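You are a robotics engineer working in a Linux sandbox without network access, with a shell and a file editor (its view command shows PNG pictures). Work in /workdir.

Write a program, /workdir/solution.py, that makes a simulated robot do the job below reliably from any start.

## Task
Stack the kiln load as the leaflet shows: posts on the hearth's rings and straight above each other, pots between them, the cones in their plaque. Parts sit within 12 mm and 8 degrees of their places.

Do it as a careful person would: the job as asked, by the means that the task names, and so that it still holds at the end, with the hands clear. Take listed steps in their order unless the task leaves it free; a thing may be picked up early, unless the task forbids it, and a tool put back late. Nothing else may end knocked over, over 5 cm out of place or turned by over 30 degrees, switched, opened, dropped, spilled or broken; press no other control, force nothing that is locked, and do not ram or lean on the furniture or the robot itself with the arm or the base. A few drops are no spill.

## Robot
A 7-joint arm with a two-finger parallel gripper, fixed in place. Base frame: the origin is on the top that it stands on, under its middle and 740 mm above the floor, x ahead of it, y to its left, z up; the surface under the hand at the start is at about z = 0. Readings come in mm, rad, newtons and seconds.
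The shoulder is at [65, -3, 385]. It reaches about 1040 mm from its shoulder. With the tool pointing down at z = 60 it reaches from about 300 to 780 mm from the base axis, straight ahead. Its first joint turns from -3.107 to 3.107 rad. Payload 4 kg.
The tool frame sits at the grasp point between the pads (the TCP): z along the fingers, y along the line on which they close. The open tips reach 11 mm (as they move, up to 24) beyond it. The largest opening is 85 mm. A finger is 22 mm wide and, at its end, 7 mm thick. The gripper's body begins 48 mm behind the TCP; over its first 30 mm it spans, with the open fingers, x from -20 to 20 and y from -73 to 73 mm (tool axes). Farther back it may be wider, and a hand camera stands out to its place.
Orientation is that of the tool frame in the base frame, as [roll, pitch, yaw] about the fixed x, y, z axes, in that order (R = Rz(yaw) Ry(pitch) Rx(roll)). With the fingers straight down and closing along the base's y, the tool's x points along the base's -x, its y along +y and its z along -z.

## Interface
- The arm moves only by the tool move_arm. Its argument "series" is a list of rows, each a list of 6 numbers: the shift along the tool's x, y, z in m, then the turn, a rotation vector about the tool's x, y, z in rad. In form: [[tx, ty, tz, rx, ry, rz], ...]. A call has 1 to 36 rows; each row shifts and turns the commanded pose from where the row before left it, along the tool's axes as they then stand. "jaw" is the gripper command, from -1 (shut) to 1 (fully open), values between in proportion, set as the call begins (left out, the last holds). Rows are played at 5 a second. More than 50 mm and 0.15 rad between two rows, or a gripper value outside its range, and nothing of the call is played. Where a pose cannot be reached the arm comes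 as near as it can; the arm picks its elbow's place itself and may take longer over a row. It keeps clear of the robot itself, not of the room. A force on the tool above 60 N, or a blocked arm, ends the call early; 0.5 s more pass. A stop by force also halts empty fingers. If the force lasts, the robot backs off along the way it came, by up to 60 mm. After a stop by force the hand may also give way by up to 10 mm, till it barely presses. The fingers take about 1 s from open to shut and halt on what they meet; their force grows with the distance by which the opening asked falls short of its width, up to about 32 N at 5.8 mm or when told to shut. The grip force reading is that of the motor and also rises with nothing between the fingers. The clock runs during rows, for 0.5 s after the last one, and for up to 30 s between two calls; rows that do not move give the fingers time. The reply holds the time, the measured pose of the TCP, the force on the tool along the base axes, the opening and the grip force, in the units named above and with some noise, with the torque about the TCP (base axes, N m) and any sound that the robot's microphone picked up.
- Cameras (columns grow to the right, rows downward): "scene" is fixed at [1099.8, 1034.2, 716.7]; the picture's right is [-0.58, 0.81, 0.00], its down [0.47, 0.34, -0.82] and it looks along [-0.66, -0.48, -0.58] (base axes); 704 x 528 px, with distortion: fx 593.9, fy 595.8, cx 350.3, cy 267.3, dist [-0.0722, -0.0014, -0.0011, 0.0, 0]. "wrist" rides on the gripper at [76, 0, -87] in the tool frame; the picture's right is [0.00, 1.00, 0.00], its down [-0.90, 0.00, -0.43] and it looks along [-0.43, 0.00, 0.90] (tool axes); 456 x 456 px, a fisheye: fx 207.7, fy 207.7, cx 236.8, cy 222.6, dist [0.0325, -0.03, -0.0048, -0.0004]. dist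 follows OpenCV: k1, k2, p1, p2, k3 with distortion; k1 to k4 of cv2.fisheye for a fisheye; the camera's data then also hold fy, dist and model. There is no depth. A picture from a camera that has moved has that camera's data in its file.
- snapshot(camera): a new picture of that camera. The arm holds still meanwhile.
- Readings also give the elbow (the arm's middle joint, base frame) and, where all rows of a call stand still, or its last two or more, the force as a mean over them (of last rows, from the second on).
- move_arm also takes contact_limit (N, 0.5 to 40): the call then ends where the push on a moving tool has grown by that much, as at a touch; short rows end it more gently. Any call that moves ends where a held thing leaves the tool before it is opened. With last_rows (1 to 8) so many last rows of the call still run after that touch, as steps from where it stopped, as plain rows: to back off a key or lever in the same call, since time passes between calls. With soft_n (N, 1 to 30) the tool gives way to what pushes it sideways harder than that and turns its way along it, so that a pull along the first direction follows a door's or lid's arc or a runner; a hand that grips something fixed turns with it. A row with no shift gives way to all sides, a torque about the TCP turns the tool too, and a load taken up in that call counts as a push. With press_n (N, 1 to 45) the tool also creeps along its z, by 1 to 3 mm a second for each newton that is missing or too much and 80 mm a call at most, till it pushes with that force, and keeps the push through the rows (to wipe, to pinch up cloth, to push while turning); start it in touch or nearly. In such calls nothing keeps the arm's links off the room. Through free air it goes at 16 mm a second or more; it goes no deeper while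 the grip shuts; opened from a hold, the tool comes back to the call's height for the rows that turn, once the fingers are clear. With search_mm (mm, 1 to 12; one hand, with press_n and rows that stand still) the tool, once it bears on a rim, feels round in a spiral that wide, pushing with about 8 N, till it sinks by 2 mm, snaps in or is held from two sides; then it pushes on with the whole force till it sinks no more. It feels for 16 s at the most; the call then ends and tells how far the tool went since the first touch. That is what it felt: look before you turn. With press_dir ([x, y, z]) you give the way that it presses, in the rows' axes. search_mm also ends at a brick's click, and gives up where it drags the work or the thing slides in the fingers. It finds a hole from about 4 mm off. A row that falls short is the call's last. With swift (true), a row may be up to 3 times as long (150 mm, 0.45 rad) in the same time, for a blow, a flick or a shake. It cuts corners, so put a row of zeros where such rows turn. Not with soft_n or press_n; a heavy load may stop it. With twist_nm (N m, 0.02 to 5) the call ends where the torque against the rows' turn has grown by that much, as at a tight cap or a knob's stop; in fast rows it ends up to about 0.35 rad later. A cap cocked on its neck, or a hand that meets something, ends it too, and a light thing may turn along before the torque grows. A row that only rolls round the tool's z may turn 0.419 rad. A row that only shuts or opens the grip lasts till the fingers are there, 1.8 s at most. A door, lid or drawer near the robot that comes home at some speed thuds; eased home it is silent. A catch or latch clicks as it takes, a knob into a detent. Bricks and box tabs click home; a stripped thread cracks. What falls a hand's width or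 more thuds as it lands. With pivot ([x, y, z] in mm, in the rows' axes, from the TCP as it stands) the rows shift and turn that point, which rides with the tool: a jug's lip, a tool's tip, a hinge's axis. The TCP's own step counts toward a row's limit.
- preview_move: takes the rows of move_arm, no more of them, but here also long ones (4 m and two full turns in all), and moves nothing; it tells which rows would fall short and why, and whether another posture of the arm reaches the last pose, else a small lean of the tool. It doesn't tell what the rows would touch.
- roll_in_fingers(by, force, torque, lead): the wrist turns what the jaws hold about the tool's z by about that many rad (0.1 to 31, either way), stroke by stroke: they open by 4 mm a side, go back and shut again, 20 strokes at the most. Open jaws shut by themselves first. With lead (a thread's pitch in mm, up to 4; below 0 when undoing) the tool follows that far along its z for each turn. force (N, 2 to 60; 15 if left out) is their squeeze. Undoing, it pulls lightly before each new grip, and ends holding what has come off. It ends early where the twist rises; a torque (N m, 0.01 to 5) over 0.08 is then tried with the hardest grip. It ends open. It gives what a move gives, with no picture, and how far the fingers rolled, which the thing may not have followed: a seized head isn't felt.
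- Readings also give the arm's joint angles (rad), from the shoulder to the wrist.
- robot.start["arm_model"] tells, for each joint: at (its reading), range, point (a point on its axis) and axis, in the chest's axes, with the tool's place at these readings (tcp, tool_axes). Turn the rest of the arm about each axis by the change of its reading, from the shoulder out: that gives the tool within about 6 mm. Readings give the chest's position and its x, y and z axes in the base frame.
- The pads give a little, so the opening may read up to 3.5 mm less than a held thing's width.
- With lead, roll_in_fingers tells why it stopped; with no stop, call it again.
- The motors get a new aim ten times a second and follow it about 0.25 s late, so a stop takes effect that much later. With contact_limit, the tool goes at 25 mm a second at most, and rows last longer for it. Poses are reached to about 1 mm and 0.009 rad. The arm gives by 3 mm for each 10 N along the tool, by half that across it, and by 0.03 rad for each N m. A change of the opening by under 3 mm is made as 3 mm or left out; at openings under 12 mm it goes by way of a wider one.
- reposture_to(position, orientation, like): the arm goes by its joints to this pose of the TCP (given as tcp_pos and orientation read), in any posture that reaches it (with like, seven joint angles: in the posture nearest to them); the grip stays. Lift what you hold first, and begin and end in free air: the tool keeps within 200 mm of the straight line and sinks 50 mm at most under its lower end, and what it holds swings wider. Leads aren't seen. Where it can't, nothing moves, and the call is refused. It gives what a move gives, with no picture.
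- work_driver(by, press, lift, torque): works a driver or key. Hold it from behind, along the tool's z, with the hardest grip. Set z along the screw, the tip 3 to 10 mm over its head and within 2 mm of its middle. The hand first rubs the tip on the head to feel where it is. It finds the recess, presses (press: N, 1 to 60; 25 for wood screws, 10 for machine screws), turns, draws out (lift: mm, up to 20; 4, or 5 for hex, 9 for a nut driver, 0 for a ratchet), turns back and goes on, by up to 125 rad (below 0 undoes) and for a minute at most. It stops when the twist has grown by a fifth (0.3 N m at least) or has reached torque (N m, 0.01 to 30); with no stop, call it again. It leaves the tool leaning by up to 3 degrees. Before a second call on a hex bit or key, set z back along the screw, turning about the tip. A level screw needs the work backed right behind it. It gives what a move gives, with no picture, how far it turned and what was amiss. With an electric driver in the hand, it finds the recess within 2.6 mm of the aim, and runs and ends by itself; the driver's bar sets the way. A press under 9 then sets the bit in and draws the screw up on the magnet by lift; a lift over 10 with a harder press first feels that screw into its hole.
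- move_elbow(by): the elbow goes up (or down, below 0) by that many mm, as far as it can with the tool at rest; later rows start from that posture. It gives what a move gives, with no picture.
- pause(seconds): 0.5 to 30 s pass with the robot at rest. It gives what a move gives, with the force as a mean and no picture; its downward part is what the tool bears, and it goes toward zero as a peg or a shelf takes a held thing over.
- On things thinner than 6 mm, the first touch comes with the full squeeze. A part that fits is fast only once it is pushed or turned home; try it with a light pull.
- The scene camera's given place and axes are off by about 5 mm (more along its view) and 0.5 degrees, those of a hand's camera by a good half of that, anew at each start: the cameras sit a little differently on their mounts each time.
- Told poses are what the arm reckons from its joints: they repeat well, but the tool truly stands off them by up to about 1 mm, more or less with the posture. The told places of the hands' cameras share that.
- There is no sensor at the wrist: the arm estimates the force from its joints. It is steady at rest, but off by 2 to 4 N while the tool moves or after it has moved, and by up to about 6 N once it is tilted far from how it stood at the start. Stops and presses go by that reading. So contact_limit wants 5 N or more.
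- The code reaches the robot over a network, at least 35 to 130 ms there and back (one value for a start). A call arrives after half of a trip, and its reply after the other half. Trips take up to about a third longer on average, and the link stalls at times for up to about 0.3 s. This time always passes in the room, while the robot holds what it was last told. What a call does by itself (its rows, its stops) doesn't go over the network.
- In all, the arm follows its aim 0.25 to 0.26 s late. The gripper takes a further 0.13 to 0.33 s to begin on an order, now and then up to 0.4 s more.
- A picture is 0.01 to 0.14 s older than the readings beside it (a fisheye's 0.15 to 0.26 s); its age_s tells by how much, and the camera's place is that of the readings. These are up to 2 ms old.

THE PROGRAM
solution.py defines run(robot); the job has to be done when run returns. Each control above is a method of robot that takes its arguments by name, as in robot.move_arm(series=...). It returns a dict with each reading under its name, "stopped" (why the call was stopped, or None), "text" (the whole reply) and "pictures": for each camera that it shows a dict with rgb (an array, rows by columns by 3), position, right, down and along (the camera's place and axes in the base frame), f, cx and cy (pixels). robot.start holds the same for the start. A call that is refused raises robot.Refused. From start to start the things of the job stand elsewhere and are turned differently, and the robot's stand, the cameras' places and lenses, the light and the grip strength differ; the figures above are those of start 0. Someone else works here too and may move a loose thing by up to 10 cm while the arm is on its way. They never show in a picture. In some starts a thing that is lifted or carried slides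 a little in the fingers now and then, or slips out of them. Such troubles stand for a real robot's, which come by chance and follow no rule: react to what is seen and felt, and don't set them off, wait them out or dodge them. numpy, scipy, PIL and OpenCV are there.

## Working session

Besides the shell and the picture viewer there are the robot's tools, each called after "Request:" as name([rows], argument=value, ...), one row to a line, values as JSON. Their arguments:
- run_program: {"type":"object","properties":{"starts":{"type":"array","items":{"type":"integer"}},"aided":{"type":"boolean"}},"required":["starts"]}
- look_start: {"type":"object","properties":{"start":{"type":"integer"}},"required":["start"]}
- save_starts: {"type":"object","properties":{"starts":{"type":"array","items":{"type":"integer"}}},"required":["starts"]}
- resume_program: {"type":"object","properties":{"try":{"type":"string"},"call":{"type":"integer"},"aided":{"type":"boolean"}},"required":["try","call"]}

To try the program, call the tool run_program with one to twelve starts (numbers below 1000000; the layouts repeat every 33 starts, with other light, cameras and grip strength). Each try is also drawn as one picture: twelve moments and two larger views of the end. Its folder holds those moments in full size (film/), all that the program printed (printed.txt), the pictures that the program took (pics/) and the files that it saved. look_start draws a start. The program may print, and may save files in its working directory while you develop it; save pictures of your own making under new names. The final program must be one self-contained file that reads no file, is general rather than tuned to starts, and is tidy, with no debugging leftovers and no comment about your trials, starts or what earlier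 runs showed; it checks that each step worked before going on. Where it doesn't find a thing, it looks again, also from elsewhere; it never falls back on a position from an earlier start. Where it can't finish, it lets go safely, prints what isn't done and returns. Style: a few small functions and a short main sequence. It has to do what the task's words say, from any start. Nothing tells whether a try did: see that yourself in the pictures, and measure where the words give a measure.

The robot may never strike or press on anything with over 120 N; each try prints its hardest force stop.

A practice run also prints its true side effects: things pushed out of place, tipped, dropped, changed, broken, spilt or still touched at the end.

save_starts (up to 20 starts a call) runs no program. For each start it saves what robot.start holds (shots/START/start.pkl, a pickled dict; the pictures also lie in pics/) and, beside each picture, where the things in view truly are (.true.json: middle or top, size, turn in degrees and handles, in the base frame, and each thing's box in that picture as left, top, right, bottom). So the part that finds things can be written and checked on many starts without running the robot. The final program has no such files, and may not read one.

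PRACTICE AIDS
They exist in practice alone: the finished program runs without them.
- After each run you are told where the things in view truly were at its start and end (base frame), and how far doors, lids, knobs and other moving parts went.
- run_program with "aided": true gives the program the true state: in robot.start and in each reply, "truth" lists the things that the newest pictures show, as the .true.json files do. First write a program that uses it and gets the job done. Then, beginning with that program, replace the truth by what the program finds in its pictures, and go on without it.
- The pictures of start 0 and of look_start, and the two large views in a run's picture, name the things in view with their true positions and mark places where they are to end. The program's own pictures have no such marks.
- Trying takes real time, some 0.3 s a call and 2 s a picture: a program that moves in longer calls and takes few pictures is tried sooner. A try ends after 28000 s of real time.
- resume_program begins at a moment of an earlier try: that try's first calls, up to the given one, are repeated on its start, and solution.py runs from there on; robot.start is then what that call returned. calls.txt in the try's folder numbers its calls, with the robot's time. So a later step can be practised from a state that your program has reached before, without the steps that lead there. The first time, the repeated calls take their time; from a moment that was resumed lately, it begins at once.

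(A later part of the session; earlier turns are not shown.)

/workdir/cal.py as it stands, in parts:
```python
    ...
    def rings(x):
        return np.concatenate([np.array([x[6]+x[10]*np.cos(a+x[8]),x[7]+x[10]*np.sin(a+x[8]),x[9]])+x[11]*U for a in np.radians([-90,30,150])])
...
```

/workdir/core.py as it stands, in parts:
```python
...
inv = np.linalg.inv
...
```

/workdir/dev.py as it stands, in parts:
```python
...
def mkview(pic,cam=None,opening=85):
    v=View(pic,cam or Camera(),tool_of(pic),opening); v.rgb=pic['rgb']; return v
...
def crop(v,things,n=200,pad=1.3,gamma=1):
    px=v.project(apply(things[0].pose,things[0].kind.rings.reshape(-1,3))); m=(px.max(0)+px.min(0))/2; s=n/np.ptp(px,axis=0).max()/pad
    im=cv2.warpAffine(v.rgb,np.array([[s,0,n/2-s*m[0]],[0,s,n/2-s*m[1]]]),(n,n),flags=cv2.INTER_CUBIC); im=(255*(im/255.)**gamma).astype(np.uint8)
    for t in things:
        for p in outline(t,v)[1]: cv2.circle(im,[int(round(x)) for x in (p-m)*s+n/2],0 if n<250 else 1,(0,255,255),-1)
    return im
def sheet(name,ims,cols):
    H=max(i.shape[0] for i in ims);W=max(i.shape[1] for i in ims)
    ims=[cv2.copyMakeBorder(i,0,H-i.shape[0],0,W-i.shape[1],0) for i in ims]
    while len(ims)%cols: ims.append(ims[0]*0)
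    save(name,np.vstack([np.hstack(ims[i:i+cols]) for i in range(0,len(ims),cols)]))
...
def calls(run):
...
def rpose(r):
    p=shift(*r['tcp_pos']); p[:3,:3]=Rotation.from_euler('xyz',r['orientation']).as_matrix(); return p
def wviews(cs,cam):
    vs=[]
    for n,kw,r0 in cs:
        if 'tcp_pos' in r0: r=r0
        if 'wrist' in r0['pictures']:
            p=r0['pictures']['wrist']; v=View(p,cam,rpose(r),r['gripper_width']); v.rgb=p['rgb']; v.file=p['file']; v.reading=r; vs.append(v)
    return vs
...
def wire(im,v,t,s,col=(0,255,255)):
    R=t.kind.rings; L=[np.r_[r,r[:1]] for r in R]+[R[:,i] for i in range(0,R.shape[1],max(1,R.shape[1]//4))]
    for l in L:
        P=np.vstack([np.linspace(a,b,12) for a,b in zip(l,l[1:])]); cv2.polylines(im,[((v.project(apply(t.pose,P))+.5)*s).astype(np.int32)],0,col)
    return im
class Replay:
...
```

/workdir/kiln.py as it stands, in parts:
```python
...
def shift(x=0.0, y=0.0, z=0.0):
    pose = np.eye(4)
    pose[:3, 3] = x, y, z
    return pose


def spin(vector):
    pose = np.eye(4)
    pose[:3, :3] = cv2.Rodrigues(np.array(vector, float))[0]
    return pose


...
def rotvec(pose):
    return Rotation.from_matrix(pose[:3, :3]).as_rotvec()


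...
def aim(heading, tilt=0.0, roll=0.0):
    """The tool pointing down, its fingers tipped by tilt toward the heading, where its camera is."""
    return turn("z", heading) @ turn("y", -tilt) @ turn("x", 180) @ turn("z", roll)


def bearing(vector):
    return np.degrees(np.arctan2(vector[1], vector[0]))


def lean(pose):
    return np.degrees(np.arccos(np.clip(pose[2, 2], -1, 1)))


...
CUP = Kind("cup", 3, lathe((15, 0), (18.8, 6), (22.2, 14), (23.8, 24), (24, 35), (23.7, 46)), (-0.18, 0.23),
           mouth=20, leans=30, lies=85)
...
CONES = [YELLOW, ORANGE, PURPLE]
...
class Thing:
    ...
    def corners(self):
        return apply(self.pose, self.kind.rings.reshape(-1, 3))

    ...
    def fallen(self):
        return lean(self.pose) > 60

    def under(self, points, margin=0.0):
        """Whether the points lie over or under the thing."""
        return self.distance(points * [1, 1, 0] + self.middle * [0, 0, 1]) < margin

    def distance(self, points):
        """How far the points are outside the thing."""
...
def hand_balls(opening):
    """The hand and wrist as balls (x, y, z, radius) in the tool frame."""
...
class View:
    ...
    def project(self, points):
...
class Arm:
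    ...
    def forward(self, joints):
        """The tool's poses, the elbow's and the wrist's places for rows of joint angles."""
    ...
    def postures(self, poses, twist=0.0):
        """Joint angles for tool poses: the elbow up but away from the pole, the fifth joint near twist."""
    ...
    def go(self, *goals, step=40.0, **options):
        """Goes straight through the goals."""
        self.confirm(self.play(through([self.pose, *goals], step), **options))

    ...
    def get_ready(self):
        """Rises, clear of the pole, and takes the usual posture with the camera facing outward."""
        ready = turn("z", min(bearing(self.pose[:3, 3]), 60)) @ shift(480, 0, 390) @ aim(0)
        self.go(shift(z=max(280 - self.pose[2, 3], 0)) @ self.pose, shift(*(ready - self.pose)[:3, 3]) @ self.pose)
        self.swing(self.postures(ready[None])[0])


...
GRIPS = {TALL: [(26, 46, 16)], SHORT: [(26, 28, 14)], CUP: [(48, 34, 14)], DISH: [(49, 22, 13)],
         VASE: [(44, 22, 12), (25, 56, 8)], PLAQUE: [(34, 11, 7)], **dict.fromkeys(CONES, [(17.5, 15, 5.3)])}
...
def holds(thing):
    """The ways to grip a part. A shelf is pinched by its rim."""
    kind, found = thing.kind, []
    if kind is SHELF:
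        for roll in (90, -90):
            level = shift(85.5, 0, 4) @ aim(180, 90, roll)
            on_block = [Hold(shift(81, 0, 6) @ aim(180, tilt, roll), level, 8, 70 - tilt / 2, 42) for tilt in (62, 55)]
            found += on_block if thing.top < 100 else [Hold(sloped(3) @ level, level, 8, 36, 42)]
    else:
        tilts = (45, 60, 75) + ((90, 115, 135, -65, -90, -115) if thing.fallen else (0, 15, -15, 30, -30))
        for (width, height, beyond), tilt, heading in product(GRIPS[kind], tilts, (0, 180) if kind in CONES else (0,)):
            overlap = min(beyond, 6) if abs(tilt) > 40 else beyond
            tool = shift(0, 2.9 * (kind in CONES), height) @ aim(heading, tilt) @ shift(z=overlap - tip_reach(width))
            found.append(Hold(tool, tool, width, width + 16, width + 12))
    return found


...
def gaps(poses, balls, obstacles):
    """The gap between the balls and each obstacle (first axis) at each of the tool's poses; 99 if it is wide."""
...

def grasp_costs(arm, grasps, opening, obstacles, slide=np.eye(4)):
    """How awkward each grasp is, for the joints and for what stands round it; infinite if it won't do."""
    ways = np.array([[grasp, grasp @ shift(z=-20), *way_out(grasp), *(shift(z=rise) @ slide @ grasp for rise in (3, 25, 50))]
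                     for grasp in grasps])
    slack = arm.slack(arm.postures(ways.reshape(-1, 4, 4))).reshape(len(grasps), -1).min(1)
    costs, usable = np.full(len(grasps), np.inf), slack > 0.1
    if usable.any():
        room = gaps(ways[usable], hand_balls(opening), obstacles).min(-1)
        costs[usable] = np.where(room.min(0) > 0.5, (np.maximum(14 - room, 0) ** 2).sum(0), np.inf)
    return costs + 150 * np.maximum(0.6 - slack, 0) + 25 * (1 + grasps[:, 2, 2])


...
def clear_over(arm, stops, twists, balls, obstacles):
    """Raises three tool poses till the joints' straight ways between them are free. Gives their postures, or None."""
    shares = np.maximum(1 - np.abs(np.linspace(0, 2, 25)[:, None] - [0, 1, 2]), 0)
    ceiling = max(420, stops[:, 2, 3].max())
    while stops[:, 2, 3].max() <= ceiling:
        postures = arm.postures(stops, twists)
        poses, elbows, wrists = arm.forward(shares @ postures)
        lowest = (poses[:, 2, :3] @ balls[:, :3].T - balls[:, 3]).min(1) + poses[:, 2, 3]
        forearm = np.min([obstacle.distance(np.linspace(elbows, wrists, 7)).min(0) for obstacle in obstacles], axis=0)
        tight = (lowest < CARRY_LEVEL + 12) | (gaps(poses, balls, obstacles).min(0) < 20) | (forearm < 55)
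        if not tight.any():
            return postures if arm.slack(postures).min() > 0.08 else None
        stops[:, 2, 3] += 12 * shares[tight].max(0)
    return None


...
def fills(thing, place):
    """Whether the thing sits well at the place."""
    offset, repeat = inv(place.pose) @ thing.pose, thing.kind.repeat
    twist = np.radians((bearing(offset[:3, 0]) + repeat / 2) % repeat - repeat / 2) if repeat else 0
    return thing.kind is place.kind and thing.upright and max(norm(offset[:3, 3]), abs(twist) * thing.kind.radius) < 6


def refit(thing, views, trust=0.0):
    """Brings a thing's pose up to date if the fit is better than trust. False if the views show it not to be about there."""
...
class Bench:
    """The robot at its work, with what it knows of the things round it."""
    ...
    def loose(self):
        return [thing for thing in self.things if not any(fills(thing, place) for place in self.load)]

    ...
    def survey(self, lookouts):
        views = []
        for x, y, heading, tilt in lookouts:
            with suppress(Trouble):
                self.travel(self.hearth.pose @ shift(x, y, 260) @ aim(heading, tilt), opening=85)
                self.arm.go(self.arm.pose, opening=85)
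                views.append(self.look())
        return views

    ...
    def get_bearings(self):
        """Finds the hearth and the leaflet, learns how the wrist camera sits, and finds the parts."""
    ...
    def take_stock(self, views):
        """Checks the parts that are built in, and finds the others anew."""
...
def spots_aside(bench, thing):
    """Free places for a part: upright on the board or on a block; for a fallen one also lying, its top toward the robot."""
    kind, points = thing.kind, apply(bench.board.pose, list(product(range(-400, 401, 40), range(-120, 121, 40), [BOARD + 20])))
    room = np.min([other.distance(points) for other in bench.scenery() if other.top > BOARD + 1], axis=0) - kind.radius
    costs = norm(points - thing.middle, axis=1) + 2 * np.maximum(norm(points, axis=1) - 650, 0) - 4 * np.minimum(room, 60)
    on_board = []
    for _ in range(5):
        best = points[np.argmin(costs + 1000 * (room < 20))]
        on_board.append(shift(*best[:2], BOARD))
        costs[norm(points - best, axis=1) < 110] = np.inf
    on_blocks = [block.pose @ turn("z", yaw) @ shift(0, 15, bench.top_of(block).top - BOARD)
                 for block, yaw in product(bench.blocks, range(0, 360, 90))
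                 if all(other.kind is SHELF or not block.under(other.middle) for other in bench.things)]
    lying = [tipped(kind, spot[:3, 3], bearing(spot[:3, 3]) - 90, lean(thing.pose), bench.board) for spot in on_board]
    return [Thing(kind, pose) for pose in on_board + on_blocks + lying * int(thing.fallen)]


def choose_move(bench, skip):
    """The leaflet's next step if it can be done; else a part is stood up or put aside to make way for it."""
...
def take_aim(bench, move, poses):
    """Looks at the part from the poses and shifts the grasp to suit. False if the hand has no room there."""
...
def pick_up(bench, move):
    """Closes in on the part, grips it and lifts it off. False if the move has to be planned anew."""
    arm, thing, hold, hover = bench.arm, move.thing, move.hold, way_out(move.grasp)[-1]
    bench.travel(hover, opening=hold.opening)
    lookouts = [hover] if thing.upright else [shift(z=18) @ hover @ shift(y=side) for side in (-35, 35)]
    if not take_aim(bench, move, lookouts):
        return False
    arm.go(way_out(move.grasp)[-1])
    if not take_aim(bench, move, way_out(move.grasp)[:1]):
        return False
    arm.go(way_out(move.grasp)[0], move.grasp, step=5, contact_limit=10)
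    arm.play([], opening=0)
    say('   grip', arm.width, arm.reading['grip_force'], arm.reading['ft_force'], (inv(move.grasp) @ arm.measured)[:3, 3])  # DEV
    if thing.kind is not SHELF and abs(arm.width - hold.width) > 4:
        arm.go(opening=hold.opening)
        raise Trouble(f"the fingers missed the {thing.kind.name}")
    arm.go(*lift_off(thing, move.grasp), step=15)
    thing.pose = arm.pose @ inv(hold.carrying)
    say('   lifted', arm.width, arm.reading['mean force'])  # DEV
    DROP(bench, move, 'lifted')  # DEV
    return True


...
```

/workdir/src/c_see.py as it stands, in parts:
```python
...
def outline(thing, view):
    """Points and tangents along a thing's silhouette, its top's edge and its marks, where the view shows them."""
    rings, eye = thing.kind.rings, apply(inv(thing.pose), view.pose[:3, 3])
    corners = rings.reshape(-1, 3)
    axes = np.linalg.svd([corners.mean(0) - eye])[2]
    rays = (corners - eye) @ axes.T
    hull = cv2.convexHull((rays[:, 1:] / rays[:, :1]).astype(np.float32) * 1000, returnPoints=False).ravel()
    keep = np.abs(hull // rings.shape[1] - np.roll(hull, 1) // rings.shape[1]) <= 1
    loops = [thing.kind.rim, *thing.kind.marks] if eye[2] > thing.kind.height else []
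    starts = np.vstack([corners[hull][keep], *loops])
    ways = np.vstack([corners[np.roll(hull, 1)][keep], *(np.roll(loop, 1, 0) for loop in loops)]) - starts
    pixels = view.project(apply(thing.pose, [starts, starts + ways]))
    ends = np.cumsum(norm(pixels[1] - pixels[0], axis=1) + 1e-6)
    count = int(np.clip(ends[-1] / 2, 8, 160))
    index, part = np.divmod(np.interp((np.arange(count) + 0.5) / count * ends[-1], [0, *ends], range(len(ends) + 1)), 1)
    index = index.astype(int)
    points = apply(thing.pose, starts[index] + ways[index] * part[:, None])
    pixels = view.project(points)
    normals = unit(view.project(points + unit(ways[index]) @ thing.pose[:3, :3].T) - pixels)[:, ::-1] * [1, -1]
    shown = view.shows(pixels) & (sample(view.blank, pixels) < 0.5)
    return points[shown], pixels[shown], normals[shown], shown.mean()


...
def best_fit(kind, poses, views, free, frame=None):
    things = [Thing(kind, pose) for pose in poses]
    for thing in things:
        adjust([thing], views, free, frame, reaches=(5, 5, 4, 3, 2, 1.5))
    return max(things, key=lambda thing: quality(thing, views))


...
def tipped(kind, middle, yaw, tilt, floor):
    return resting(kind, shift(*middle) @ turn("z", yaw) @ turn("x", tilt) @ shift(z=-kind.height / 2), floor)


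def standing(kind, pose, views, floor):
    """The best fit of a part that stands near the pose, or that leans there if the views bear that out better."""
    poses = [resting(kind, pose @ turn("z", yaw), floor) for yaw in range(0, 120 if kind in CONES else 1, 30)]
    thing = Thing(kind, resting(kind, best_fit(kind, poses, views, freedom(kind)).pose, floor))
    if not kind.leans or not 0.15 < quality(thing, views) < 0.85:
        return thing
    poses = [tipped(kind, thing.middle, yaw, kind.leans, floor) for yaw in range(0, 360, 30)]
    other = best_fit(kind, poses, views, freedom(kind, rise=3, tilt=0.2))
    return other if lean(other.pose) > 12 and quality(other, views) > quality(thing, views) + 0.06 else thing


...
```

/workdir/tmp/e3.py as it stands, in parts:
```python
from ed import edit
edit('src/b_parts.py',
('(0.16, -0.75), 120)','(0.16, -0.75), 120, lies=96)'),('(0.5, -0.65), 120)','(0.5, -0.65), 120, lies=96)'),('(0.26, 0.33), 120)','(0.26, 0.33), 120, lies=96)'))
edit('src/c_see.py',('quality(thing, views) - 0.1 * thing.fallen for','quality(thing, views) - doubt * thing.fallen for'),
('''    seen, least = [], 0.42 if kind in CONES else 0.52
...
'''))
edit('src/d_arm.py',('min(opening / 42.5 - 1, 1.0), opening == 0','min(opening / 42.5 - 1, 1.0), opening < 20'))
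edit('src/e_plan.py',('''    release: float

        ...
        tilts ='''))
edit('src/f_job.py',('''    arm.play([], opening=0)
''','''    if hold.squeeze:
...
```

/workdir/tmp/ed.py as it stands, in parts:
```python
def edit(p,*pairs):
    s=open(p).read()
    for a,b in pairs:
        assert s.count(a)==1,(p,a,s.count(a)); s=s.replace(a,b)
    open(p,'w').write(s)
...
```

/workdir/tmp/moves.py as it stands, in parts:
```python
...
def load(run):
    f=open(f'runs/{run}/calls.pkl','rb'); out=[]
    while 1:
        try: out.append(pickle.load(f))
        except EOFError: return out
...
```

```bash
cd /workdir; cat > tmp/q.py <<'EOF'
from dev import *
import kiln
kiln.say=lambda *a:0
cs=calls('025_start2016')
for i in [*range(116,124),*range(189,len(cs))]:
    n,kw,r=cs[i]
    if 'tcp_pos' in r: print(i,n,len(kw.get('series',[])),r['clock'],r['tcp_pos'],np.round(r['joint angles'],2),round(180-lean(rpose(r))),r['gripper_width'],r['stopped'],r.get('sound',''))
print(cs[119][2]['text'][:900])
b=Bench(Replay('025_start2016')); b.get_bearings()
vs=wviews(cs[126:146],b.camera)
t=Thing(CUP,shift(735,261,0))
sheet('a',[crop(v,[t],340,3.0) for v in vs],3)
EOF
OMP_NUM_THREADS=1 python tmp/q.py
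```

```text
116 move_arm 12 228.3 [627.7, 250.3, 40.8] [ 0.43  1.15  0.04  1.14 -0.04  0.86 -1.7 ] 0 63.9 None 
117 move_arm 1 230.2 [627.8, 250.3, 41.1] [ 0.43  1.15  0.04  1.14 -0.04  0.86 -1.7 ] 0 46.8 None 
118 move_arm 5 231.8 [628.0, 250.2, 66.6] [ 0.43  1.1   0.04  1.14 -0.04  0.89 -1.69] 0 46.8 None 
119 move_arm 4 233.2 [627.4, 250.2, 138.2] [ 0.42  1.    0.02  1.13 -0.02  1.02 -1.71] 0 32.0 stopped in row 4: the held thing left the tool; the commanded pose is now the measured one 
120 move_arm 3 234.5 [626.9, 250.1, 160.1] [ 0.42  0.96  0.02  1.12 -0.02  1.06 -1.71] 0 0.0 None 
121 reposture_to 0 235.3 [627.9, 250.1, 159.9] [ 0.42  0.97  0.02  1.11 -0.02  1.06 -1.71] 0 0.0 None 
122 reposture_to 0 236.2 [627.9, 250.2, 137.3] [ 0.42  1.    0.03  1.13 -0.03  1.02 -1.7 ] 0 0.0 None 
123 move_arm 8 238.4 [628.1, 250.2, 222.8] [ 0.43  0.9   0.04  1.05 -0.03  1.2  -1.7 ] 0 0.0 None 
190 reposture_to 0 393.0 [649.2, 324.3, 195.5] [ 0.38  0.99 -0.    0.99 -0.3   1.1  -0.05] 16 85.2 None 
191 reposture_to 0 395.5 [739.9, 237.4, 119.1] [ 0.1   1.44 -0.05  0.31 -0.49  1.49 -0.32] 31 85.2 None 
192 move_arm 5 397.7 [746.9, 260.6, 147.5] [ 0.14  1.52 -0.    0.02 -0.54  1.65 -0.44] 31 64.4 None 
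193 move_arm 5 399.3 [746.9, 260.7, 147.5] [ 0.14  1.52 -0.    0.02 -0.54  1.65 -0.44] 31 64.4 None 
194 move_arm 8 401.9 [750.0, 240.3, 180.8] [ 0.12  1.48  0.25  0.02 -0.8   1.7  -0.44] 31 64.4 None 
195 move_arm 13 404.8 [747.3, 239.9, 224.8] [ 0.12  1.41  0.44  0.03 -0.99  1.74 -0.47] 31 64.4 None 
196 move_arm 5 406.4 [747.3, 239.9, 224.8] [ 0.12  1.41  0.44  0.03 -0.99  1.74 -0.47] 31 64.4 None 
197 move_arm 13 409.4 [745.2, 239.4, 252.1] [ 0.12  1.37  0.55  0.04 -1.1   1.77 -0.49] 31 64.4 None 
198 move_arm 5 411.0 [745.2, 239.2, 252.0] [ 0.12  1.37  0.55  0.03 -1.1   1.77 -0.49] 31 64.4 None 
clock: 233.2
tcp_pos: [627.4, 250.2, 138.2]
orientation: [-3.141, 0.002, -1.311]
ft_force: [0.4, 0.5, -0.7]
mean force: [0.25, 0.81, -0.36]
moment: [-0.09, 0.05, 0.11]
gripper_width: 32.0
grip_force: 1.2
joint angles: [0.422, 0.995, 0.023, 1.131, -0.023, 1.016, -1.709]
elbow: [384.0, 139.8, 613.8]
joints allow a turn about the tool's z of: [1.745, -5.411]
chest position: [0.1, 0.1, 384.9]
chest axes: [[1.0, 0.0, 0.0], [0.0, 1.0, 0.0], [0.0, 0.0, 1.0]]
stopped in row 4: the held thing left the tool; the commanded pose is now the measured one
```

View /workdir/tmp/a.png

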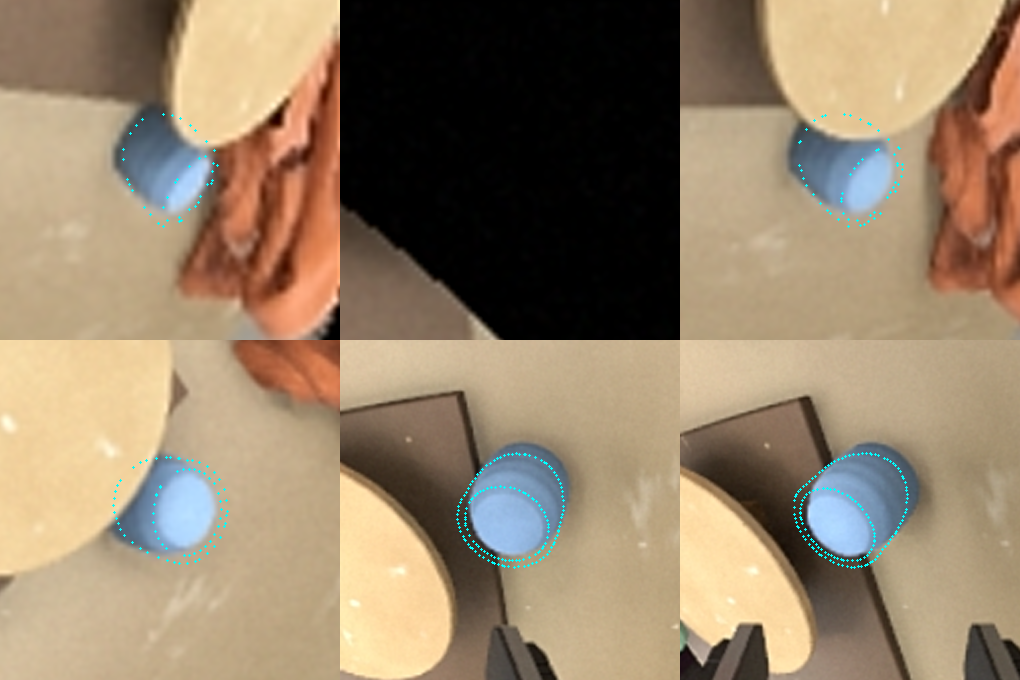

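```bash
cd /workdir; cat > tmp/slips.py <<'EOF'
import re,glob,pickle,numpy as np,os
N=0
for f in sorted(glob.glob('runs/01[5-9]*/calls.pkl')+glob.glob('runs/02*/calls.pkl')):
    log=open(f.replace('calls.pkl','log.txt')).read()
    if 'DROP' in log: continue
    N+=1; h=open(f,'rb'); cs=[]
    while 1:
        try: cs.append(pickle.load(h))
        except EOFError: break
    grip=None
    for i,(n,k,r) in enumerate(cs):
        if k.get('jaw')==-1: grip=r
        if r.get('stopped') and 'left the tool' in r['stopped']:
            pre=log[:log.find(f'measured one {i}\n')]; kind=re.findall(r'from (.*?) \[',pre)[-1]
            after=log[len(pre):].split('STEP')[0]
            print(f[5:-10],i,n,kind,'grip',grip['gripper_width'],grip['grip_force'],'dt',round(r['clock']-grip['clock'],1),'moved',np.subtract(r['tcp_pos'],grip['tcp_pos']).round(),'from',np.round(grip['tcp_pos']),re.findall(rf'found {kind} (\[.*?\] \d+)',after)[:3])
print(N)
EOF
python tmp/slips.py
```

```text
015_start3 96 move_arm cup grip 46.8 38.3 dt 2.6 moved [ 0.  1. 28.] from [628. 249.  41.] ['[567.67 466.8   35.  ] 0', '[646.71 259.57  23.  ] 0']
015_start7 115 move_arm cup grip 47.7 26.2 dt 3.0 moved [-0.  0. 85.] from [662. 488.  53.] ['[668.24 478.27  35.  ] 0']
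016_start12 182 reposture_to short post grip 25.7 20.6 dt 6.6 moved [197.  33. 156.] from [302. 401.  49.] ['[504.01 442.24 136.  ] 0', '[301.7  326.35  32.  ] 0']Traceback (most recent call last):
  File "/workdir/tmp/slips.py", line 14, in <module>
    pre=log[:log.find(f'measured one {i}\n')]; kind=re.findall(r'from (.*?) \[',pre)[-1]
                                                    ~~~~~~~~~~~~~~~~~~~~~~~~~~~~~~~~^^^^
IndexError: list index out of range
```

```bash
cd /workdir; sed -i "s/kind=re.findall(r'from (.\*?) \\\\\[',pre)\[-1\]/kind=(['?']+re.findall(r'from (.*?) \\\\[',pre))[-1]/" tmp/slips.py; python tmp/slips.py 2>&1 | cut -c1-230
```

```text
015_start3 96 move_arm cup grip 46.8 38.3 dt 2.6 moved [ 0.  1. 28.] from [628. 249.  41.] ['[567.67 466.8   35.  ] 0', '[646.71 259.57  23.  ] 0']
015_start7 115 move_arm cup grip 47.7 26.2 dt 3.0 moved [-0.  0. 85.] from [662. 488.  53.] ['[668.24 478.27  35.  ] 0']
016_start12 182 reposture_to short post grip 25.7 20.6 dt 6.6 moved [197.  33. 156.] from [302. 401.  49.] ['[504.01 442.24 136.  ] 0', '[301.7  326.35  32.  ] 0']
018_start8 85 move_arm ? grip 16.5 36.9 dt 2.1 moved [ 0. -1. 30.] from [444. 405.  74.] []
018_start8 102 move_arm ? grip 13.2 36.3 dt 2.3 moved [-1. -1. 34.] from [459. 406.  76.] []
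018_start8 119 move_arm ? grip 14.0 37.0 dt 2.2 moved [-1. -1. 27.] from [456. 403.  76.] []
018_start8 155 move_arm ? grip 6.8 36.2 dt 2.0 moved [-0.  0. 23.] from [451. 389.  82.] []
021_start129 298 move_arm vase grip 25.2 20.2 dt 1.4 moved [ 0. -0. 25.] from [741. 586.  81.] ['[823.55 538.51  43.  ] 0', '[748.71 591.93  43.  ] 0']
022_start114 367 move_arm plaque grip 33.9 30.0 dt 2.7 moved [ 0. -0. 94.] from [528. 128.  39.] ['[528.79 124.83  20.  ] 0']
025_start2012 139 move_arm shelf grip 20.5 25.0 dt 1.7 moved [ 1. -2. 57.] from [727. 314.  62.] ['[807.94 281.72  56.  ] 0', '[100.54 281.72  56.  ] 0']
025_start2016 119 move_arm cup grip 46.8 19.8 dt 3.0 moved [-0. -0. 97.] from [628. 250.  41.] ['[723.54 266.86  27.1 ] 91']
025_start2020 313 move_arm vase grip 25.2 31.9 dt 3.0 moved [ 0. -0. 88.] from [650. 584.  82.] ['[599.09 588.91  35.8 ] 86']
83
```

```bash
cd /workdir; cat > tmp/q.py <<'EOF'
import pickle,glob,numpy as np
np.set_printoptions(precision=2,suppress=True,linewidth=200)
def load(f):
    h=open(f,'rb'); cs=[]
    while 1:
        try: cs.append(pickle.load(h))
        except EOFError: return cs
for f in sorted(glob.glob('runs/02[45]*/calls.pkl')):
    cs=load(f); J=[(r['joint angles'][3],i,n,np.round(r['tcp_pos']).tolist()) for i,(n,k,r) in enumerate(cs) if 'joint angles' in r]
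    print(f[5:-10],sorted(J)[:2])
print(cs[0][2]['arm_model']['range'])
for run,a,b in (('025_start2012',168,175),('025_start2018',278,290)):
    cs=load(f'runs/{run}/calls.pkl')
    for i in range(a,b):
        n,kw,r=cs[i]
        if 'tcp_pos' in r: print(i,n,len(kw.get('series',[])),r['clock'],r['tcp_pos'],np.round(r['joint angles'],2),r['gripper_width'],r['ft_force'],r['stopped'],r['text'].split('\n')[-1][:150])
EOF
python tmp/q.py; grep -A60 "no free way" runs/025_start2018/log.txt | grep -E "dish|touch|grip|TROU" | head -20 | cut -c1-150
```

```text
024_start2000 [(0.709, 74, 'reposture_to', [664.0, 325.0, 138.0]), (0.721, 75, 'move_arm', [664.0, 325.0, 138.0])]
024_start2001 [(0.642, 313, 'move_arm', [814.0, 503.0, 80.0]), (0.644, 314, 'move_arm', [814.0, 503.0, 81.0])]
024_start2002 [(0.593, 227, 'move_arm', [379.0, 631.0, 133.0]), (0.63, 299, 'move_arm', [682.0, 583.0, 167.0])]
024_start2003 [(0.25, 121, 'reposture_to', [633.0, 439.0, 177.0]), (0.422, 120, 'reposture_to', [719.0, 444.0, 152.0])]
024_start2004 [(0.019, 199, 'move_arm', [616.0, 380.0, 371.0]), (0.019, 200, 'move_arm', [616.0, 380.0, 371.0])]
024_start2005 [(0.649, 119, 'move_arm', [660.0, 488.0, 138.0]), (0.658, 116, 'move_arm', [660.0, 489.0, 53.0])]
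024_start2006 [(0.398, 314, 'move_arm', [824.0, 598.0, 77.0]), (0.398, 315, 'move_arm', [824.0, 599.0, 77.0])]
024_start2007 [(0.668, 346, 'move_arm', [534.0, 598.0, 168.0]), (0.688, 98, 'move_arm', [612.0, 406.0, 178.0])]
024_start2008 [(0.646, 119, 'move_arm', [662.0, 487.0, 138.0]), (0.656, 116, 'move_arm', [662.0, 487.0, 53.0])]
024_start2009 [(0.679, 323, 'move_arm', [694.0, 505.0, 167.0]), (0.686, 321, 'move_arm', [694.0, 505.0, 82.0])]
024_start2010 [(0.527, 314, 'move_arm', [813.0, 533.0, 80.0]), (0.527, 315, 'move_arm', [813.0, 533.0, 81.0])]
024_start2011 [(0.625, 348, 'move_arm', [629.0, 505.0, 168.0]), (0.653, 347, 'move_arm', [629.0, 505.0, 108.0])]
025_start2004 [(0.623, 313, 'move_arm', [816.0, 575.0, 77.0]), (0.623, 314, 'move_arm', [816.0, 576.0, 78.0])]
025_start2012 [(0.621, 393, 'move_arm', [542.0, 499.0, 172.0]), (0.623, 387, 'move_arm', [543.0, 499.0, 168.0])]
025_start2013 [(0.15, 120, 'move_arm', [745.0, 250.0, 138.0]), (0.19, 114, 'move_arm', [744.0, 251.0, 126.0])]
025_start2014 [(0.656, 119, 'move_arm', [661.0, 488.0, 138.0]), (0.663, 242, 'move_arm', [415.0, 596.0, 127.0])]
025_start2015 [(0.63, 322, 'move_arm', [662.0, 563.0, 168.0]), (0.637, 319, 'move_arm', [663.0, 563.0, 82.0])]
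025_start2016 [(0.021, 194, 'move_arm', [750.0, 240.0, 181.0]), (0.024, 192, 'move_arm', [747.0, 261.0, 148.0])]
025_start2017 [(0.644, 328, 'move_arm', [635.0, 492.0, 169.0]), (0.649, 346, 'move_arm', [800.0, 420.0, 166.0])]
025_start2018 [(0.63, 361, 'move_arm', [534.0, 587.0, 175.0]), (0.632, 379, 'move_arm', [678.0, 588.0, 167.0])]
025_start2019 [(0.581, 314, 'move_arm', [808.0, 590.0, 77.0]), (0.581, 315, 'move_arm', [808.0, 591.0, 79.0])]
025_start2020 [(0.564, 372, 'move_arm', [453.0, 572.0, 211.0]), (0.614, 295, 'move_arm', [569.0, 583.0, 170.0])]
025_start2021 [(0.632, 119, 'move_arm', [662.0, 488.0, 138.0]), (0.646, 117, 'move_arm', [662.0, 488.0, 53.0])]
025_start2022 [(0.572, 299, 'move_arm', [510.0, 567.0, 192.0]), (0.623, 290, 'reposture_to', [514.0, 558.0, 174.0])]
[[-3.05433, 3.05433], [-2.19911, 2.19911], [-3.05433, 3.05433], [0.03491, 2.53073], [-3.05433, 3.05433], [-2.04204, 2.04204], [-3.05433, 3.05433]]
169 move_arm 3 342.1 [784.4, 168.5, 126.4] [-0.12  1.36  0.    0.78 -1.07  1.19  0.44] 42.4 [-0.2, 0.3, -0.1] None chest axes: [[1.0, 0.0, 0.0], [0.0, 1.0, 0.0], [0.0, 0.0, 1.0]]
170 move_arm 5 343.8 [790.1, 169.7, 91.7] [-0.12  1.44 -0.01  0.71 -1.07  1.18  0.47] 42.4 [-0.4, 1.1, -0.1] None chest axes: [[1.0, 0.0, 0.0004], [0.0, 1.0, -0.0001], [-0.0004, 0.0001, 1.0]]
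171 move_arm 5 345.4 [789.8, 169.7, 91.4] [-0.12  1.44 -0.01  0.72 -1.07  1.18  0.47] 42.4 [-0.3, 1.1, -0.1] None chest axes: [[1.0, 0.0, 0.0004], [0.0, 1.0, -0.0001], [-0.0004, 0.0001, 1.0]]
172 move_arm 7 347.5 [778.4, 136.7, 149.0] [-0.17  1.32 -0.01  0.8  -1.04  1.23  0.44] 42.4 [-0.6, 1.4, -0.5] None chest axes: [[1.0, 0.0, 0.0], [0.0, 1.0, 0.0], [0.0, 0.0, 1.0]]
173 reposture_to 0 349.4 [651.4, 206.8, 180.5] [ 0.    1.02 -0.02  1.18 -0.75  1.14  0.62] 42.4 [1.6, 1.0, -1.1] None chest axes: [[1.0, 0.0001, 0.0], [-0.0001, 1.0, 0.0], [0.0, 0.0, 1.0]]
174 reposture_to 0 351.1 [501.3, 220.2, 216.3] [ 0.18  0.73 -0.02  1.55 -0.47  1.07  0.79] 42.4 [0.4, 0.3, 1.1] None chest axes: [[1.0, 0.0, 0.0], [0.0, 1.0, 0.0], [0.0, 0.0, 1.0]]
279 move_arm 15 540.2 [163.6, 270.7, 42.9] [1.56 0.87 0.15 2.31 1.09 0.13 2.44] 65.5 [0.8, 0.6, 1.3] None chest axes: [[1.0, 0.0, 0.0], [0.0, 1.0, 0.0], [0.0, 0.0, 1.0]]
280 move_arm 1 542.5 [163.6, 270.7, 43.2] [1.56 0.87 0.15 2.31 1.09 0.13 2.44] 49.6 [0.8, 0.6, 1.5] None chest axes: [[1.0, 0.0, 0.0], [0.0, 1.0, 0.0], [0.0, 0.0, 1.0]]
281 move_arm 5 544.2 [163.3, 271.5, 67.4] [1.46 0.79 0.02 2.31 1.04 0.26 2.52] 49.6 [0.6, 0.7, -0.9] None chest axes: [[1.0, 0.0, 0.0], [0.0, 1.0, 0.0], [0.0, 0.0, 1.0]]
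282 move_arm 36 549.4 [162.8, 271.2, 43.2] [1.55 0.87 0.13 2.31 1.11 0.14 2.43] 49.6 [0.6, 0.1, 1.7] stopped in row 19: the force on the tool changed by as much as was asked; the commanded pose now lies on the row's line, as far along as the tool got stopped in row 19: the force on the tool changed by as much as was asked; the commanded pose now lies on the row's line, as far along as the tool got
283 move_arm 1 550.9 [162.7, 271.2, 43.2] [1.55 0.87 0.13 2.31 1.11 0.14 2.43] 65.2 [0.6, 0.7, 1.4] None chest axes: [[1.0, 0.0, 0.0], [0.0, 1.0, 0.0], [0.0, 0.0, 1.0]]
284 move_arm 8 553.1 [153.6, 276.1, 127.1] [ 1.3   0.62 -0.25  2.29  0.84  0.51  2.7 ] 65.2 [0.6, 0.3, 0.2] None chest axes: [[1.0, 0.0, 0.0], [0.0, 1.0, 0.0], [0.0, 0.0, 1.0]]
285 reposture_to 0 556.7 [188.5, 338.2, 199.4] [1.37 0.48 0.02 2.04 0.27 0.71 1.76] 65.2 [0.6, -0.5, -0.2] None chest axes: [[1.0, 0.0, 0.0], [0.0, 1.0, 0.0], [0.0, 0.0, 1.0]]
286 reposture_to 0 561.1 [221.8, 400.9, 272.3] [ 1.18  0.44 -0.01  1.76  0.    0.95  0.56] 65.2 [0.6, 0.0, 0.1] None chest axes: [[1.0, 0.0, 0.0], [0.0, 1.0, 0.0], [0.0, 0.0, 1.0]]
287 move_arm 3 562.9 [221.8, 400.9, 272.3] [ 1.18  0.44 -0.01  1.76  0.    0.95  0.56] 85.3 [0.5, 0.0, 0.1] None chest axes: [[1.0, 0.0, 0.0], [0.0, 1.0, 0.0], [0.0, 0.0, 1.0]]
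289 reposture_to 0 565.9 [307.1, 474.9, 271.5] [ 1.09  0.65  0.01  1.38 -0.01  1.12 -0.12] 85.3 [1.1, -1.1, 0.4] None chest axes: [[1.0, 0.0, 0.0], [0.0, 1.0, 0.0], [0.0, 0.0, 1.0]]
TROUBLE no free way 281
   GAP -26.6 fixture with dish call 282
   refit dish [ 0.03 -0.93  0.  ] 0.0 [0.95 0.96 3.  ] [452.87 453.01 116.  ]
   refit dish [ 0.43 -0.49  0.  ] 0.0 [0.95 0.94 3.  ] [406.07 375.14 116.  ]
      guess dish standing [168.63 275.79  21.75] 39 0.9
   found dish [168.63 275.79  21.75] 39 0.9
STEP dish [497.3  373.61 116.  ] 0 1 1
   from dish [168.87 284.56  10.84] to [497.3  373.61 116.  ] tilt 22 45 width 49
   refit dish [-2.63 -2.39 -1.49] 3.8 [0.95 0.98 2.  ] [166.24 282.18   9.35]
   refit dish [-0.88 -0.22  1.1 ] 2.3 [0.94 0.99 1.  ] [165.35 281.96  10.45]
   grip 48.4 33.4 [0.0, 0.7, 0.3] [ 0.27 -0.09 -0.06]
   GAP -0.8 shelf with dish call 320
   touch [0.19 0.35 1.85] [-1.1, -0.2, 1.9] True 48.4
   refit dish [2.3  0.22 0.  ] 0.0 [0.97 0.99 1.  ] [499.6  373.83 116.  ]
   grip 19.7 34.0 [1.1, -0.8, 6.2] [-0.25 -3.48 -1.54]
   touch [ 0.31  0.22 -4.34] [-1.4, 3.1, -1.2] True 8.1
```

```bash
cd /workdir; cat > tmp/q.py <<'EOF'
from dev import *
import kiln
kiln.say=lambda *a:0
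r=Replay('025_start2012'); cs=r.cs
b=Bench(r); V=wviews(cs[:40],b.camera)[:5]; b.survey=lambda l: V[1:5]; b.arm.get_ready=lambda:0; b.get_bearings()
L=b.fixtures[-1]; print('leaflet',L.middle,bearing(L.pose[:3,0]),L.corners.round())
pose=rpose(cs[167][2])
for i in (165,166,167,169,170,171,172):
    n,kw,rd=cs[i]
    if n=='move_arm':
        for row in kw['series']: pose=pose@shift(*np.array(row[:3])*1000)@spin(row[3:])
    elif n=='reposture_to': pose=rpose({'tcp_pos':kw['position'],'orientation':kw['orientation']})
    q=np.array(rd['joint angles']); P,E,W=b.arm.forward(q[None])
    print(i,n,'cmd',pose[:3,3],'meas',rd['tcp_pos'],'rot',np.degrees(rotvec(inv(pose)@rpose(rd))),'elbow',E[0].round(),'wrist',W[0].round(),'forearm',L.distance(np.linspace(E,W,20)).min().round(),'hand',gaps(P,hand_balls(42),[L]).round(),rd['moment'],rd['chest axes'][0])
mx=[(abs(c[2]['chest axes'][0][2])+abs(c[2]['chest axes'][1][2]),i) for i,c in enumerate(cs) if 'chest axes' in c[2]]; print(sorted(mx)[::-1][:6])
print(open('runs/025_start2012/log.txt').read().count('GAP'))
EOF
OMP_NUM_THREADS=1 python tmp/q.py; grep -E "GAP" runs/025*/log.txt | grep -v -E "plaque with .* cone|shelf with (dish|short|plaque)" | cut -c1-120
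```

```text
leaflet [486.62  35.72 128.6 ] -13.68514759188074 [[708.  59.   0.]
 [300. 158.   0.]
 [300. 157.  -0.]
 [708.  57.  -0.]
 [673. -85. 258.]
 [265.  14. 258.]
 [265.  12. 257.]
 [673. -87. 257.]]
165 reposture_to cmd [722.32 240.93 198.97] meas [722.4, 240.8, 199.2] rot [-0.07  0.02 -0.06] elbow [428.  47. 584.] wrist [718.  85. 467.] forearm 273.0 hand [[190.]] [-0.21, 0.05, -0.02] [1.0, -0.0001, 0.0]
166 reposture_to cmd [784.28 170.44 137.94] meas [784.4, 170.6, 138.1] rot [ 0.04 -0.2   0.14] elbow [467. -47. 481.] wrist [733. -79. 316.] forearm 69.0 hand [[21.]] [0.16, 0.11, 0.04] [1.0, -0.0001, 0.0]
167 move_arm cmd [784.28 170.44 125.94] meas [783.8, 170.3, 126.0] rot [ 0.1  -0.07 -0.05] elbow [469. -48. 473.] wrist [731. -79. 303.] forearm 57.0 hand [[16.]] [0.17, -0.04, 0.11] [1.0, 0.0, 0.0]
169 move_arm cmd [784.53 168.8  125.94] meas [784.4, 168.5, 126.4] rot [ 0.1  -0.07 -0.05] elbow [469. -49. 472.] wrist [732. -81. 304.] forearm 58.0 hand [[17.]] [0.15, -0.02, 0.14] [1.0, 0.0, 0.0]
170 move_arm cmd [784.53 168.8   80.94] meas [790.1, 169.7, 91.7] rot [ 0.21  0.38 -0.99] elbow [474. -50. 441.] wrist [735. -79. 268.] forearm 35.0 hand [[18.]] [0.06, -0.12, -0.01] [1.0, 0.0, 0.0004]
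171 move_arm cmd [784.53 168.8   80.94] meas [789.8, 169.7, 91.4] rot [ 0.21  0.38 -0.99] elbow [474. -50. 441.] wrist [735. -79. 267.] forearm 35.0 hand [[18.]] [0.06, -0.12, 0.0] [1.0, 0.0, 0.0004]
172 move_arm cmd [778.55 136.75 148.88] meas [778.4, 136.7, 149.0] rot [ 0.1  -0.07 -0.05] elbow [462. -69. 490.] wrist [ 726. -113.  326.] forearm 86.0 hand [[17.]] [0.18, -0.11, -0.11] [1.0, 0.0, 0.0]
[(0.0005, 171), (0.0005, 170), (0.0001, 370), (0.0001, 369), (0.0001, 368), (0.0001, 367)]
17
runs/025_start2012/log.txt:   GAP -22.7 fixture with shelf call 143
runs/025_start2018/log.txt:   GAP -26.6 fixture with dish call 282
runs/025_start2021/log.txt:   GAP 1.5 cup with shelf call 162
runs/025_start2021/log.txt:   GAP 1.5 cup with shelf call 163
```

```bash
cd /workdir; cat > tmp/q.py <<'EOF'
from dev import *
import kiln
kiln.say=lambda *a:0
r=Replay('025_start2012'); cs=r.cs
b=Bench(r); V=wviews(cs[:40],b.camera)[:5]; b.survey=lambda l: V[1:5]; b.arm.get_ready=lambda:0; b.get_bearings()
L=b.fixtures[-1]
s=mkview(cs[0][2]['pictures']['scene']); im=cv2.resize(s.rgb,None,fx=1.3,fy=1.3); wire(im,s,L,1.3)
for p in [(735,-79,268),(474,-50,441),(790,170,92)]: cv2.circle(im,(s.project(np.array([p],float))[0]*1.3).astype(int).tolist(),5,(255,0,0),2)
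v=V[4]; im2=cv2.resize(v.rgb,None,fx=1.5,fy=1.5); wire(im2,v,L,1.5)
sheet('a',[im,im2],2)
EOF
OMP_NUM_THREADS=1 python tmp/q.py; ls runs/025_start2012/film
```

```text
00_0s.png
01_69s.png
02_94s.png
03_138s.png
04_173s.png
05_250s.png
06_319s.png
07_439s.png
08_546s.png
09_759s.png
10_886s.png
11_998s.png
```

View /workdir/tmp/a.png

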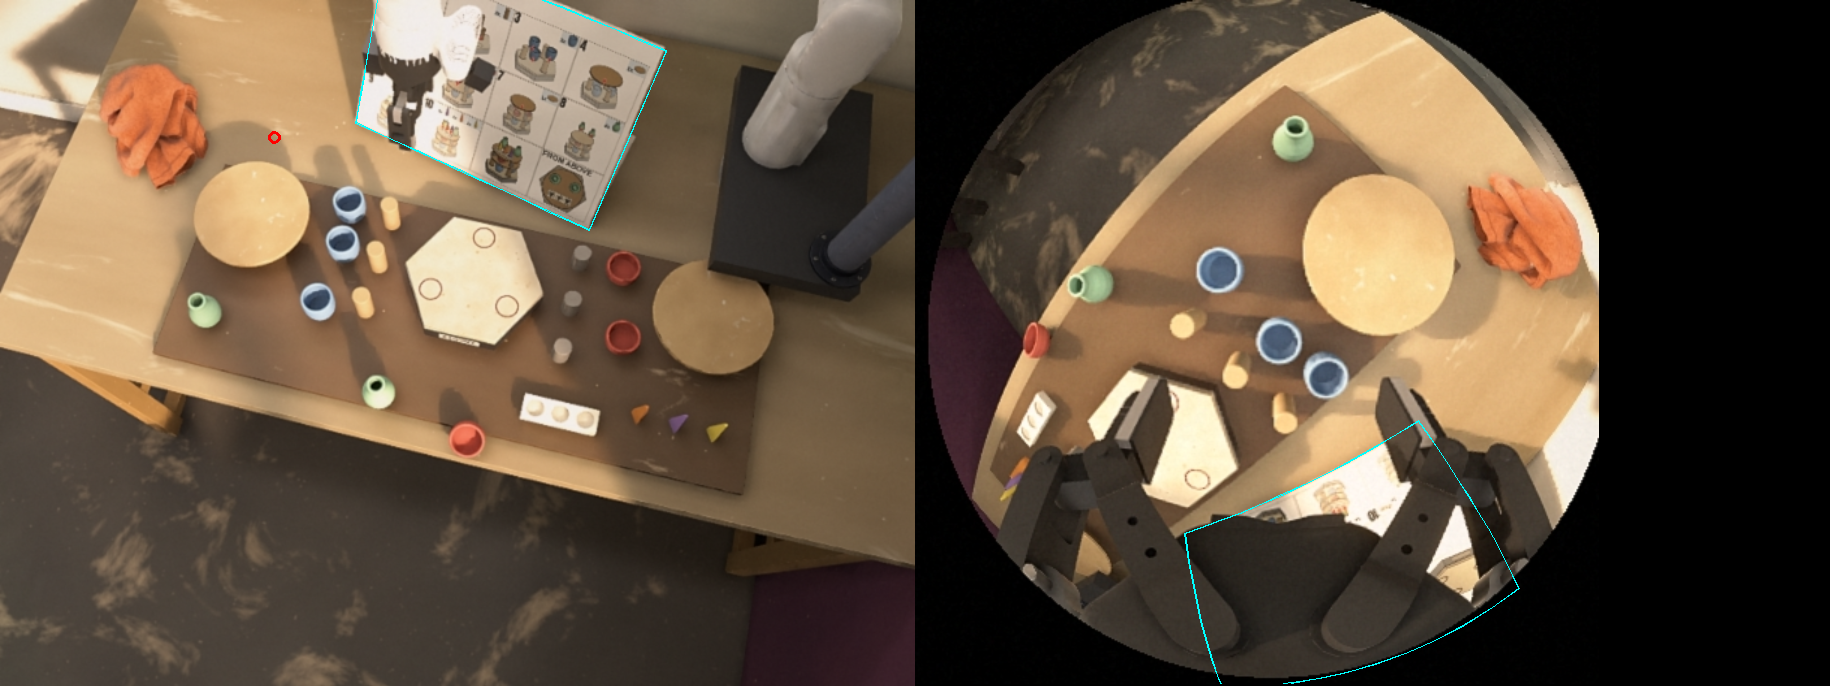

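```bash
cd /workdir; cp -r src tmp/src_v7; cat > tmp/e.py <<'EOF'
from ed import edit
edit('src/b_parts.py',
("""        return lean(self.pose) > 60
""","""        return lean(self.pose) > 60

    @property
    def inverted(self):
        return lean(self.pose) > 135
"""))
edit('src/c_see.py',
("silhouette, its top's edge and its marks, where","silhouette, its near end's edge and its marks, where"),
("if eye[2] > thing.kind.height else []","if eye[2] > thing.kind.height else [rings[0]] * int(eye[2] < 0)"),
("or that leans there if the views bear that out better.","or that leans or is upside down if that suits the views better."),
("""for yaw in range(0, 360, 30)]
    other = best_fit(""","""for yaw in range(0, 360, 30)]
    poses += [tipped(kind, thing.middle, 0, 180, floor)] * bool(kind.mouth)
    other = best_fit("""))
edit('src/d_arm.py',
("""        self.go(shift(z=max(280 - self.pose[2, 3], 0)) @ self.pose, shift(*(ready - self.pose)[:3, 3]) @ self.pose)
""","""        with suppress(Trouble):
            self.go(shift(z=max(280 - self.pose[2, 3], 0)) @ self.pose)
        self.go(shift(*(ready - self.pose)[:3, 3]) @ self.pose)
"""),
('"""Rises, clear of the pole, and takes','"""Rises as far as it can, draws in clear of the pole, and takes'))
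edit('src/e_plan.py',
("""        for (width, height, beyond), tilt, heading in product(GRIPS[kind], tilts, (0, 180) if kind in CONES else (0,)):
""","""        tilts, nearer_base = ((120, 135, 150, 180, -135, -150), 8) if thing.inverted else (tilts, 0)
        for (width, height, beyond), tilt, heading in product(GRIPS[kind], tilts, (0, 180) if kind in CONES else (0,)):
"""),
("shift(0, 2.9 * (kind in CONES), height) @ aim(","shift(0, 2.9 * (kind in CONES), height - nearer_base) @ aim("),
("""def grasp_costs(""","""def forearm_free(arm, postures, obstacles):
    \"\"\"Whether the forearm is clear of the obstacles in each of the postures.\"\"\"
    axis = np.linspace(*arm.forward(postures)[1:], 9)
    high = [obstacle for obstacle in obstacles if obstacle.top > axis[..., 2].min() - 55]
    return np.all([obstacle.distance(axis).min(0) > 55 for obstacle in high], axis=0)


def grasp_costs("""),
("""    slack = arm.slack(arm.postures(ways.reshape(-1, 4, 4))).reshape(len(grasps), -1).min(1)
    costs, usable = np.full(len(grasps), np.inf), slack > 0.1
""","""    postures = arm.postures(ways.reshape(-1, 4, 4))
    slack = (arm.slack(postures) * forearm_free(arm, postures, obstacles)).reshape(len(grasps), -1).min(1)
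    costs, usable = np.full(len(grasps), np.inf), slack > 0.1
"""),
("""        poses, elbows, wrists = arm.forward(shares @ postures)
""","""        poses, free = arm.forward(shares @ postures)[0], forearm_free(arm, shares @ postures, obstacles)
"""),
("""        forearm = np.min([obstacle.distance(np.linspace(elbows, wrists, 7)).min(0) for obstacle in obstacles], axis=0)
""",""),
(" | (forearm < 55)"," | ~free"))
edit('src/f_job.py',
("""    lying = [tipped(kind, spot[:3, 3], bearing(spot[:3, 3]) - 90, lean(thing.pose), bench.board) for spot in on_board]
    return [Thing(kind, pose) for pose in on_board + on_blocks + lying * int(thing.fallen)]
""","""    tilts = [kind.lies, 180] if thing.inverted else [lean(thing.pose)] * int(thing.fallen)
    lying = [tipped(kind, spot[:3, 3], bearing(spot[:3, 3]) - 90, tilt, bench.board) for tilt in tilts for spot in on_board]
    return [Thing(kind, pose) for pose in on_board + on_blocks + lying]
"""),
("""    lookouts = [hover] if thing.upright else [shift(z=18) @ hover @ shift(y=side) for side in (-35, 35)]
    if not take_aim(bench, move, lookouts):
""","""    beside = [] if thing.upright else [shift(z=18) @ hover @ shift(y=side) for side in (-35, 35)]
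    if not take_aim(bench, move, [pose for pose in beside if arm.slack(arm.postures(pose[None])) > 0.1] or [hover]):
"""))
EOF
python tmp/e.py; ./build.sh; cat > tmp/q.py <<'EOF'
from dev import *
import kiln
kiln.say=lambda *a:0
r=Replay('025_start2016'); cs=r.cs
b=Bench(r); V=wviews(cs[:40],b.camera)[:5]; b.survey=lambda l: V[1:5]; b.arm.get_ready=lambda:0; b.get_bearings()
b.things=[Thing(p.kind,p.pose) for p in b.load[:5]]
kiln.say=lambda *a: print(*a) if 'cup' in a or 'options' in a[0] else 0
b.take_stock(wviews(cs[126:140],b.camera)); t=[t for t in b.loose() if t.kind is CUP][0]
print(refit(t,wviews(cs[142:146],b.camera)),t.middle,lean(t.pose))
b.arm.reading=cs[138][2]; b.arm.pose=b.arm.measured
for step in range(5):
    t0=time.time(); m=choose_move(b,0); print(m.thing.kind.name,m.goal[:3,3].round(),round(lean(m.goal)),'tilts',round(180-lean(m.grasp)),round(180-lean(m.release)),round(time.time()-t0),'s'); m.thing.pose=m.goal
    if fills(t,b.load[5]): break
EOF
OMP_NUM_THREADS=1 python tmp/q.py
```

```text
Traceback (most recent call last):
  File "/workdir/tmp/q.py", line 8, in <module>
    b.take_stock(wviews(cs[126:140],b.camera)); t=[t for t in b.loose() if t.kind is CUP][0]
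    ~~~~~~~~~~~~^^^^^^^^^^^^^^^^^^^^^^^^^^^^^^
  File "/workdir/kiln.py", line 972, in take_stock
    if thing not in loose and refit(thing, self.showing(thing, views), CLEAR_FIT)]
                              ~~~~~^^^^^^^^^^^^^^^^^^^^^^^^^^^^^^^^^^^^^^^^^^^^^^
  File "/workdir/kiln.py", line 861, in refit
    say('   refit', thing.kind.name, (seen.pose - thing.pose)[:3, 3], round(np.degrees(norm(rotvec(inv(thing.pose) @ seen.pose))), 1), np.array(match(seen, views)), seen.pose[:3, 3])  # DEV
    ~~~^^^^^^^^^^^^^^^^^^^^^^^^^^^^^^^^^^^^^^^^^^^^^^^^^^^^^^^^^^^^^^^^^^^^^^^^^^^^^^^^^^^^^^^^^^^^^^^^^^^^^^^^^^^^^^^^^^^^^^^^^^^^^^^^^^^^^^^^^^^^^^^^^^^^^^^^^^^^^^^^^^^^^^^^^^^^^^^
  File "/workdir/tmp/q.py", line 7, in <lambda>
    kiln.say=lambda *a: print(*a) if 'cup' in a or 'options' in a[0] else 0
                                     ^^^^^^^^^^
ValueError: The truth value of an array with more than one element is ambiguous. Use a.any() or a.all()
```

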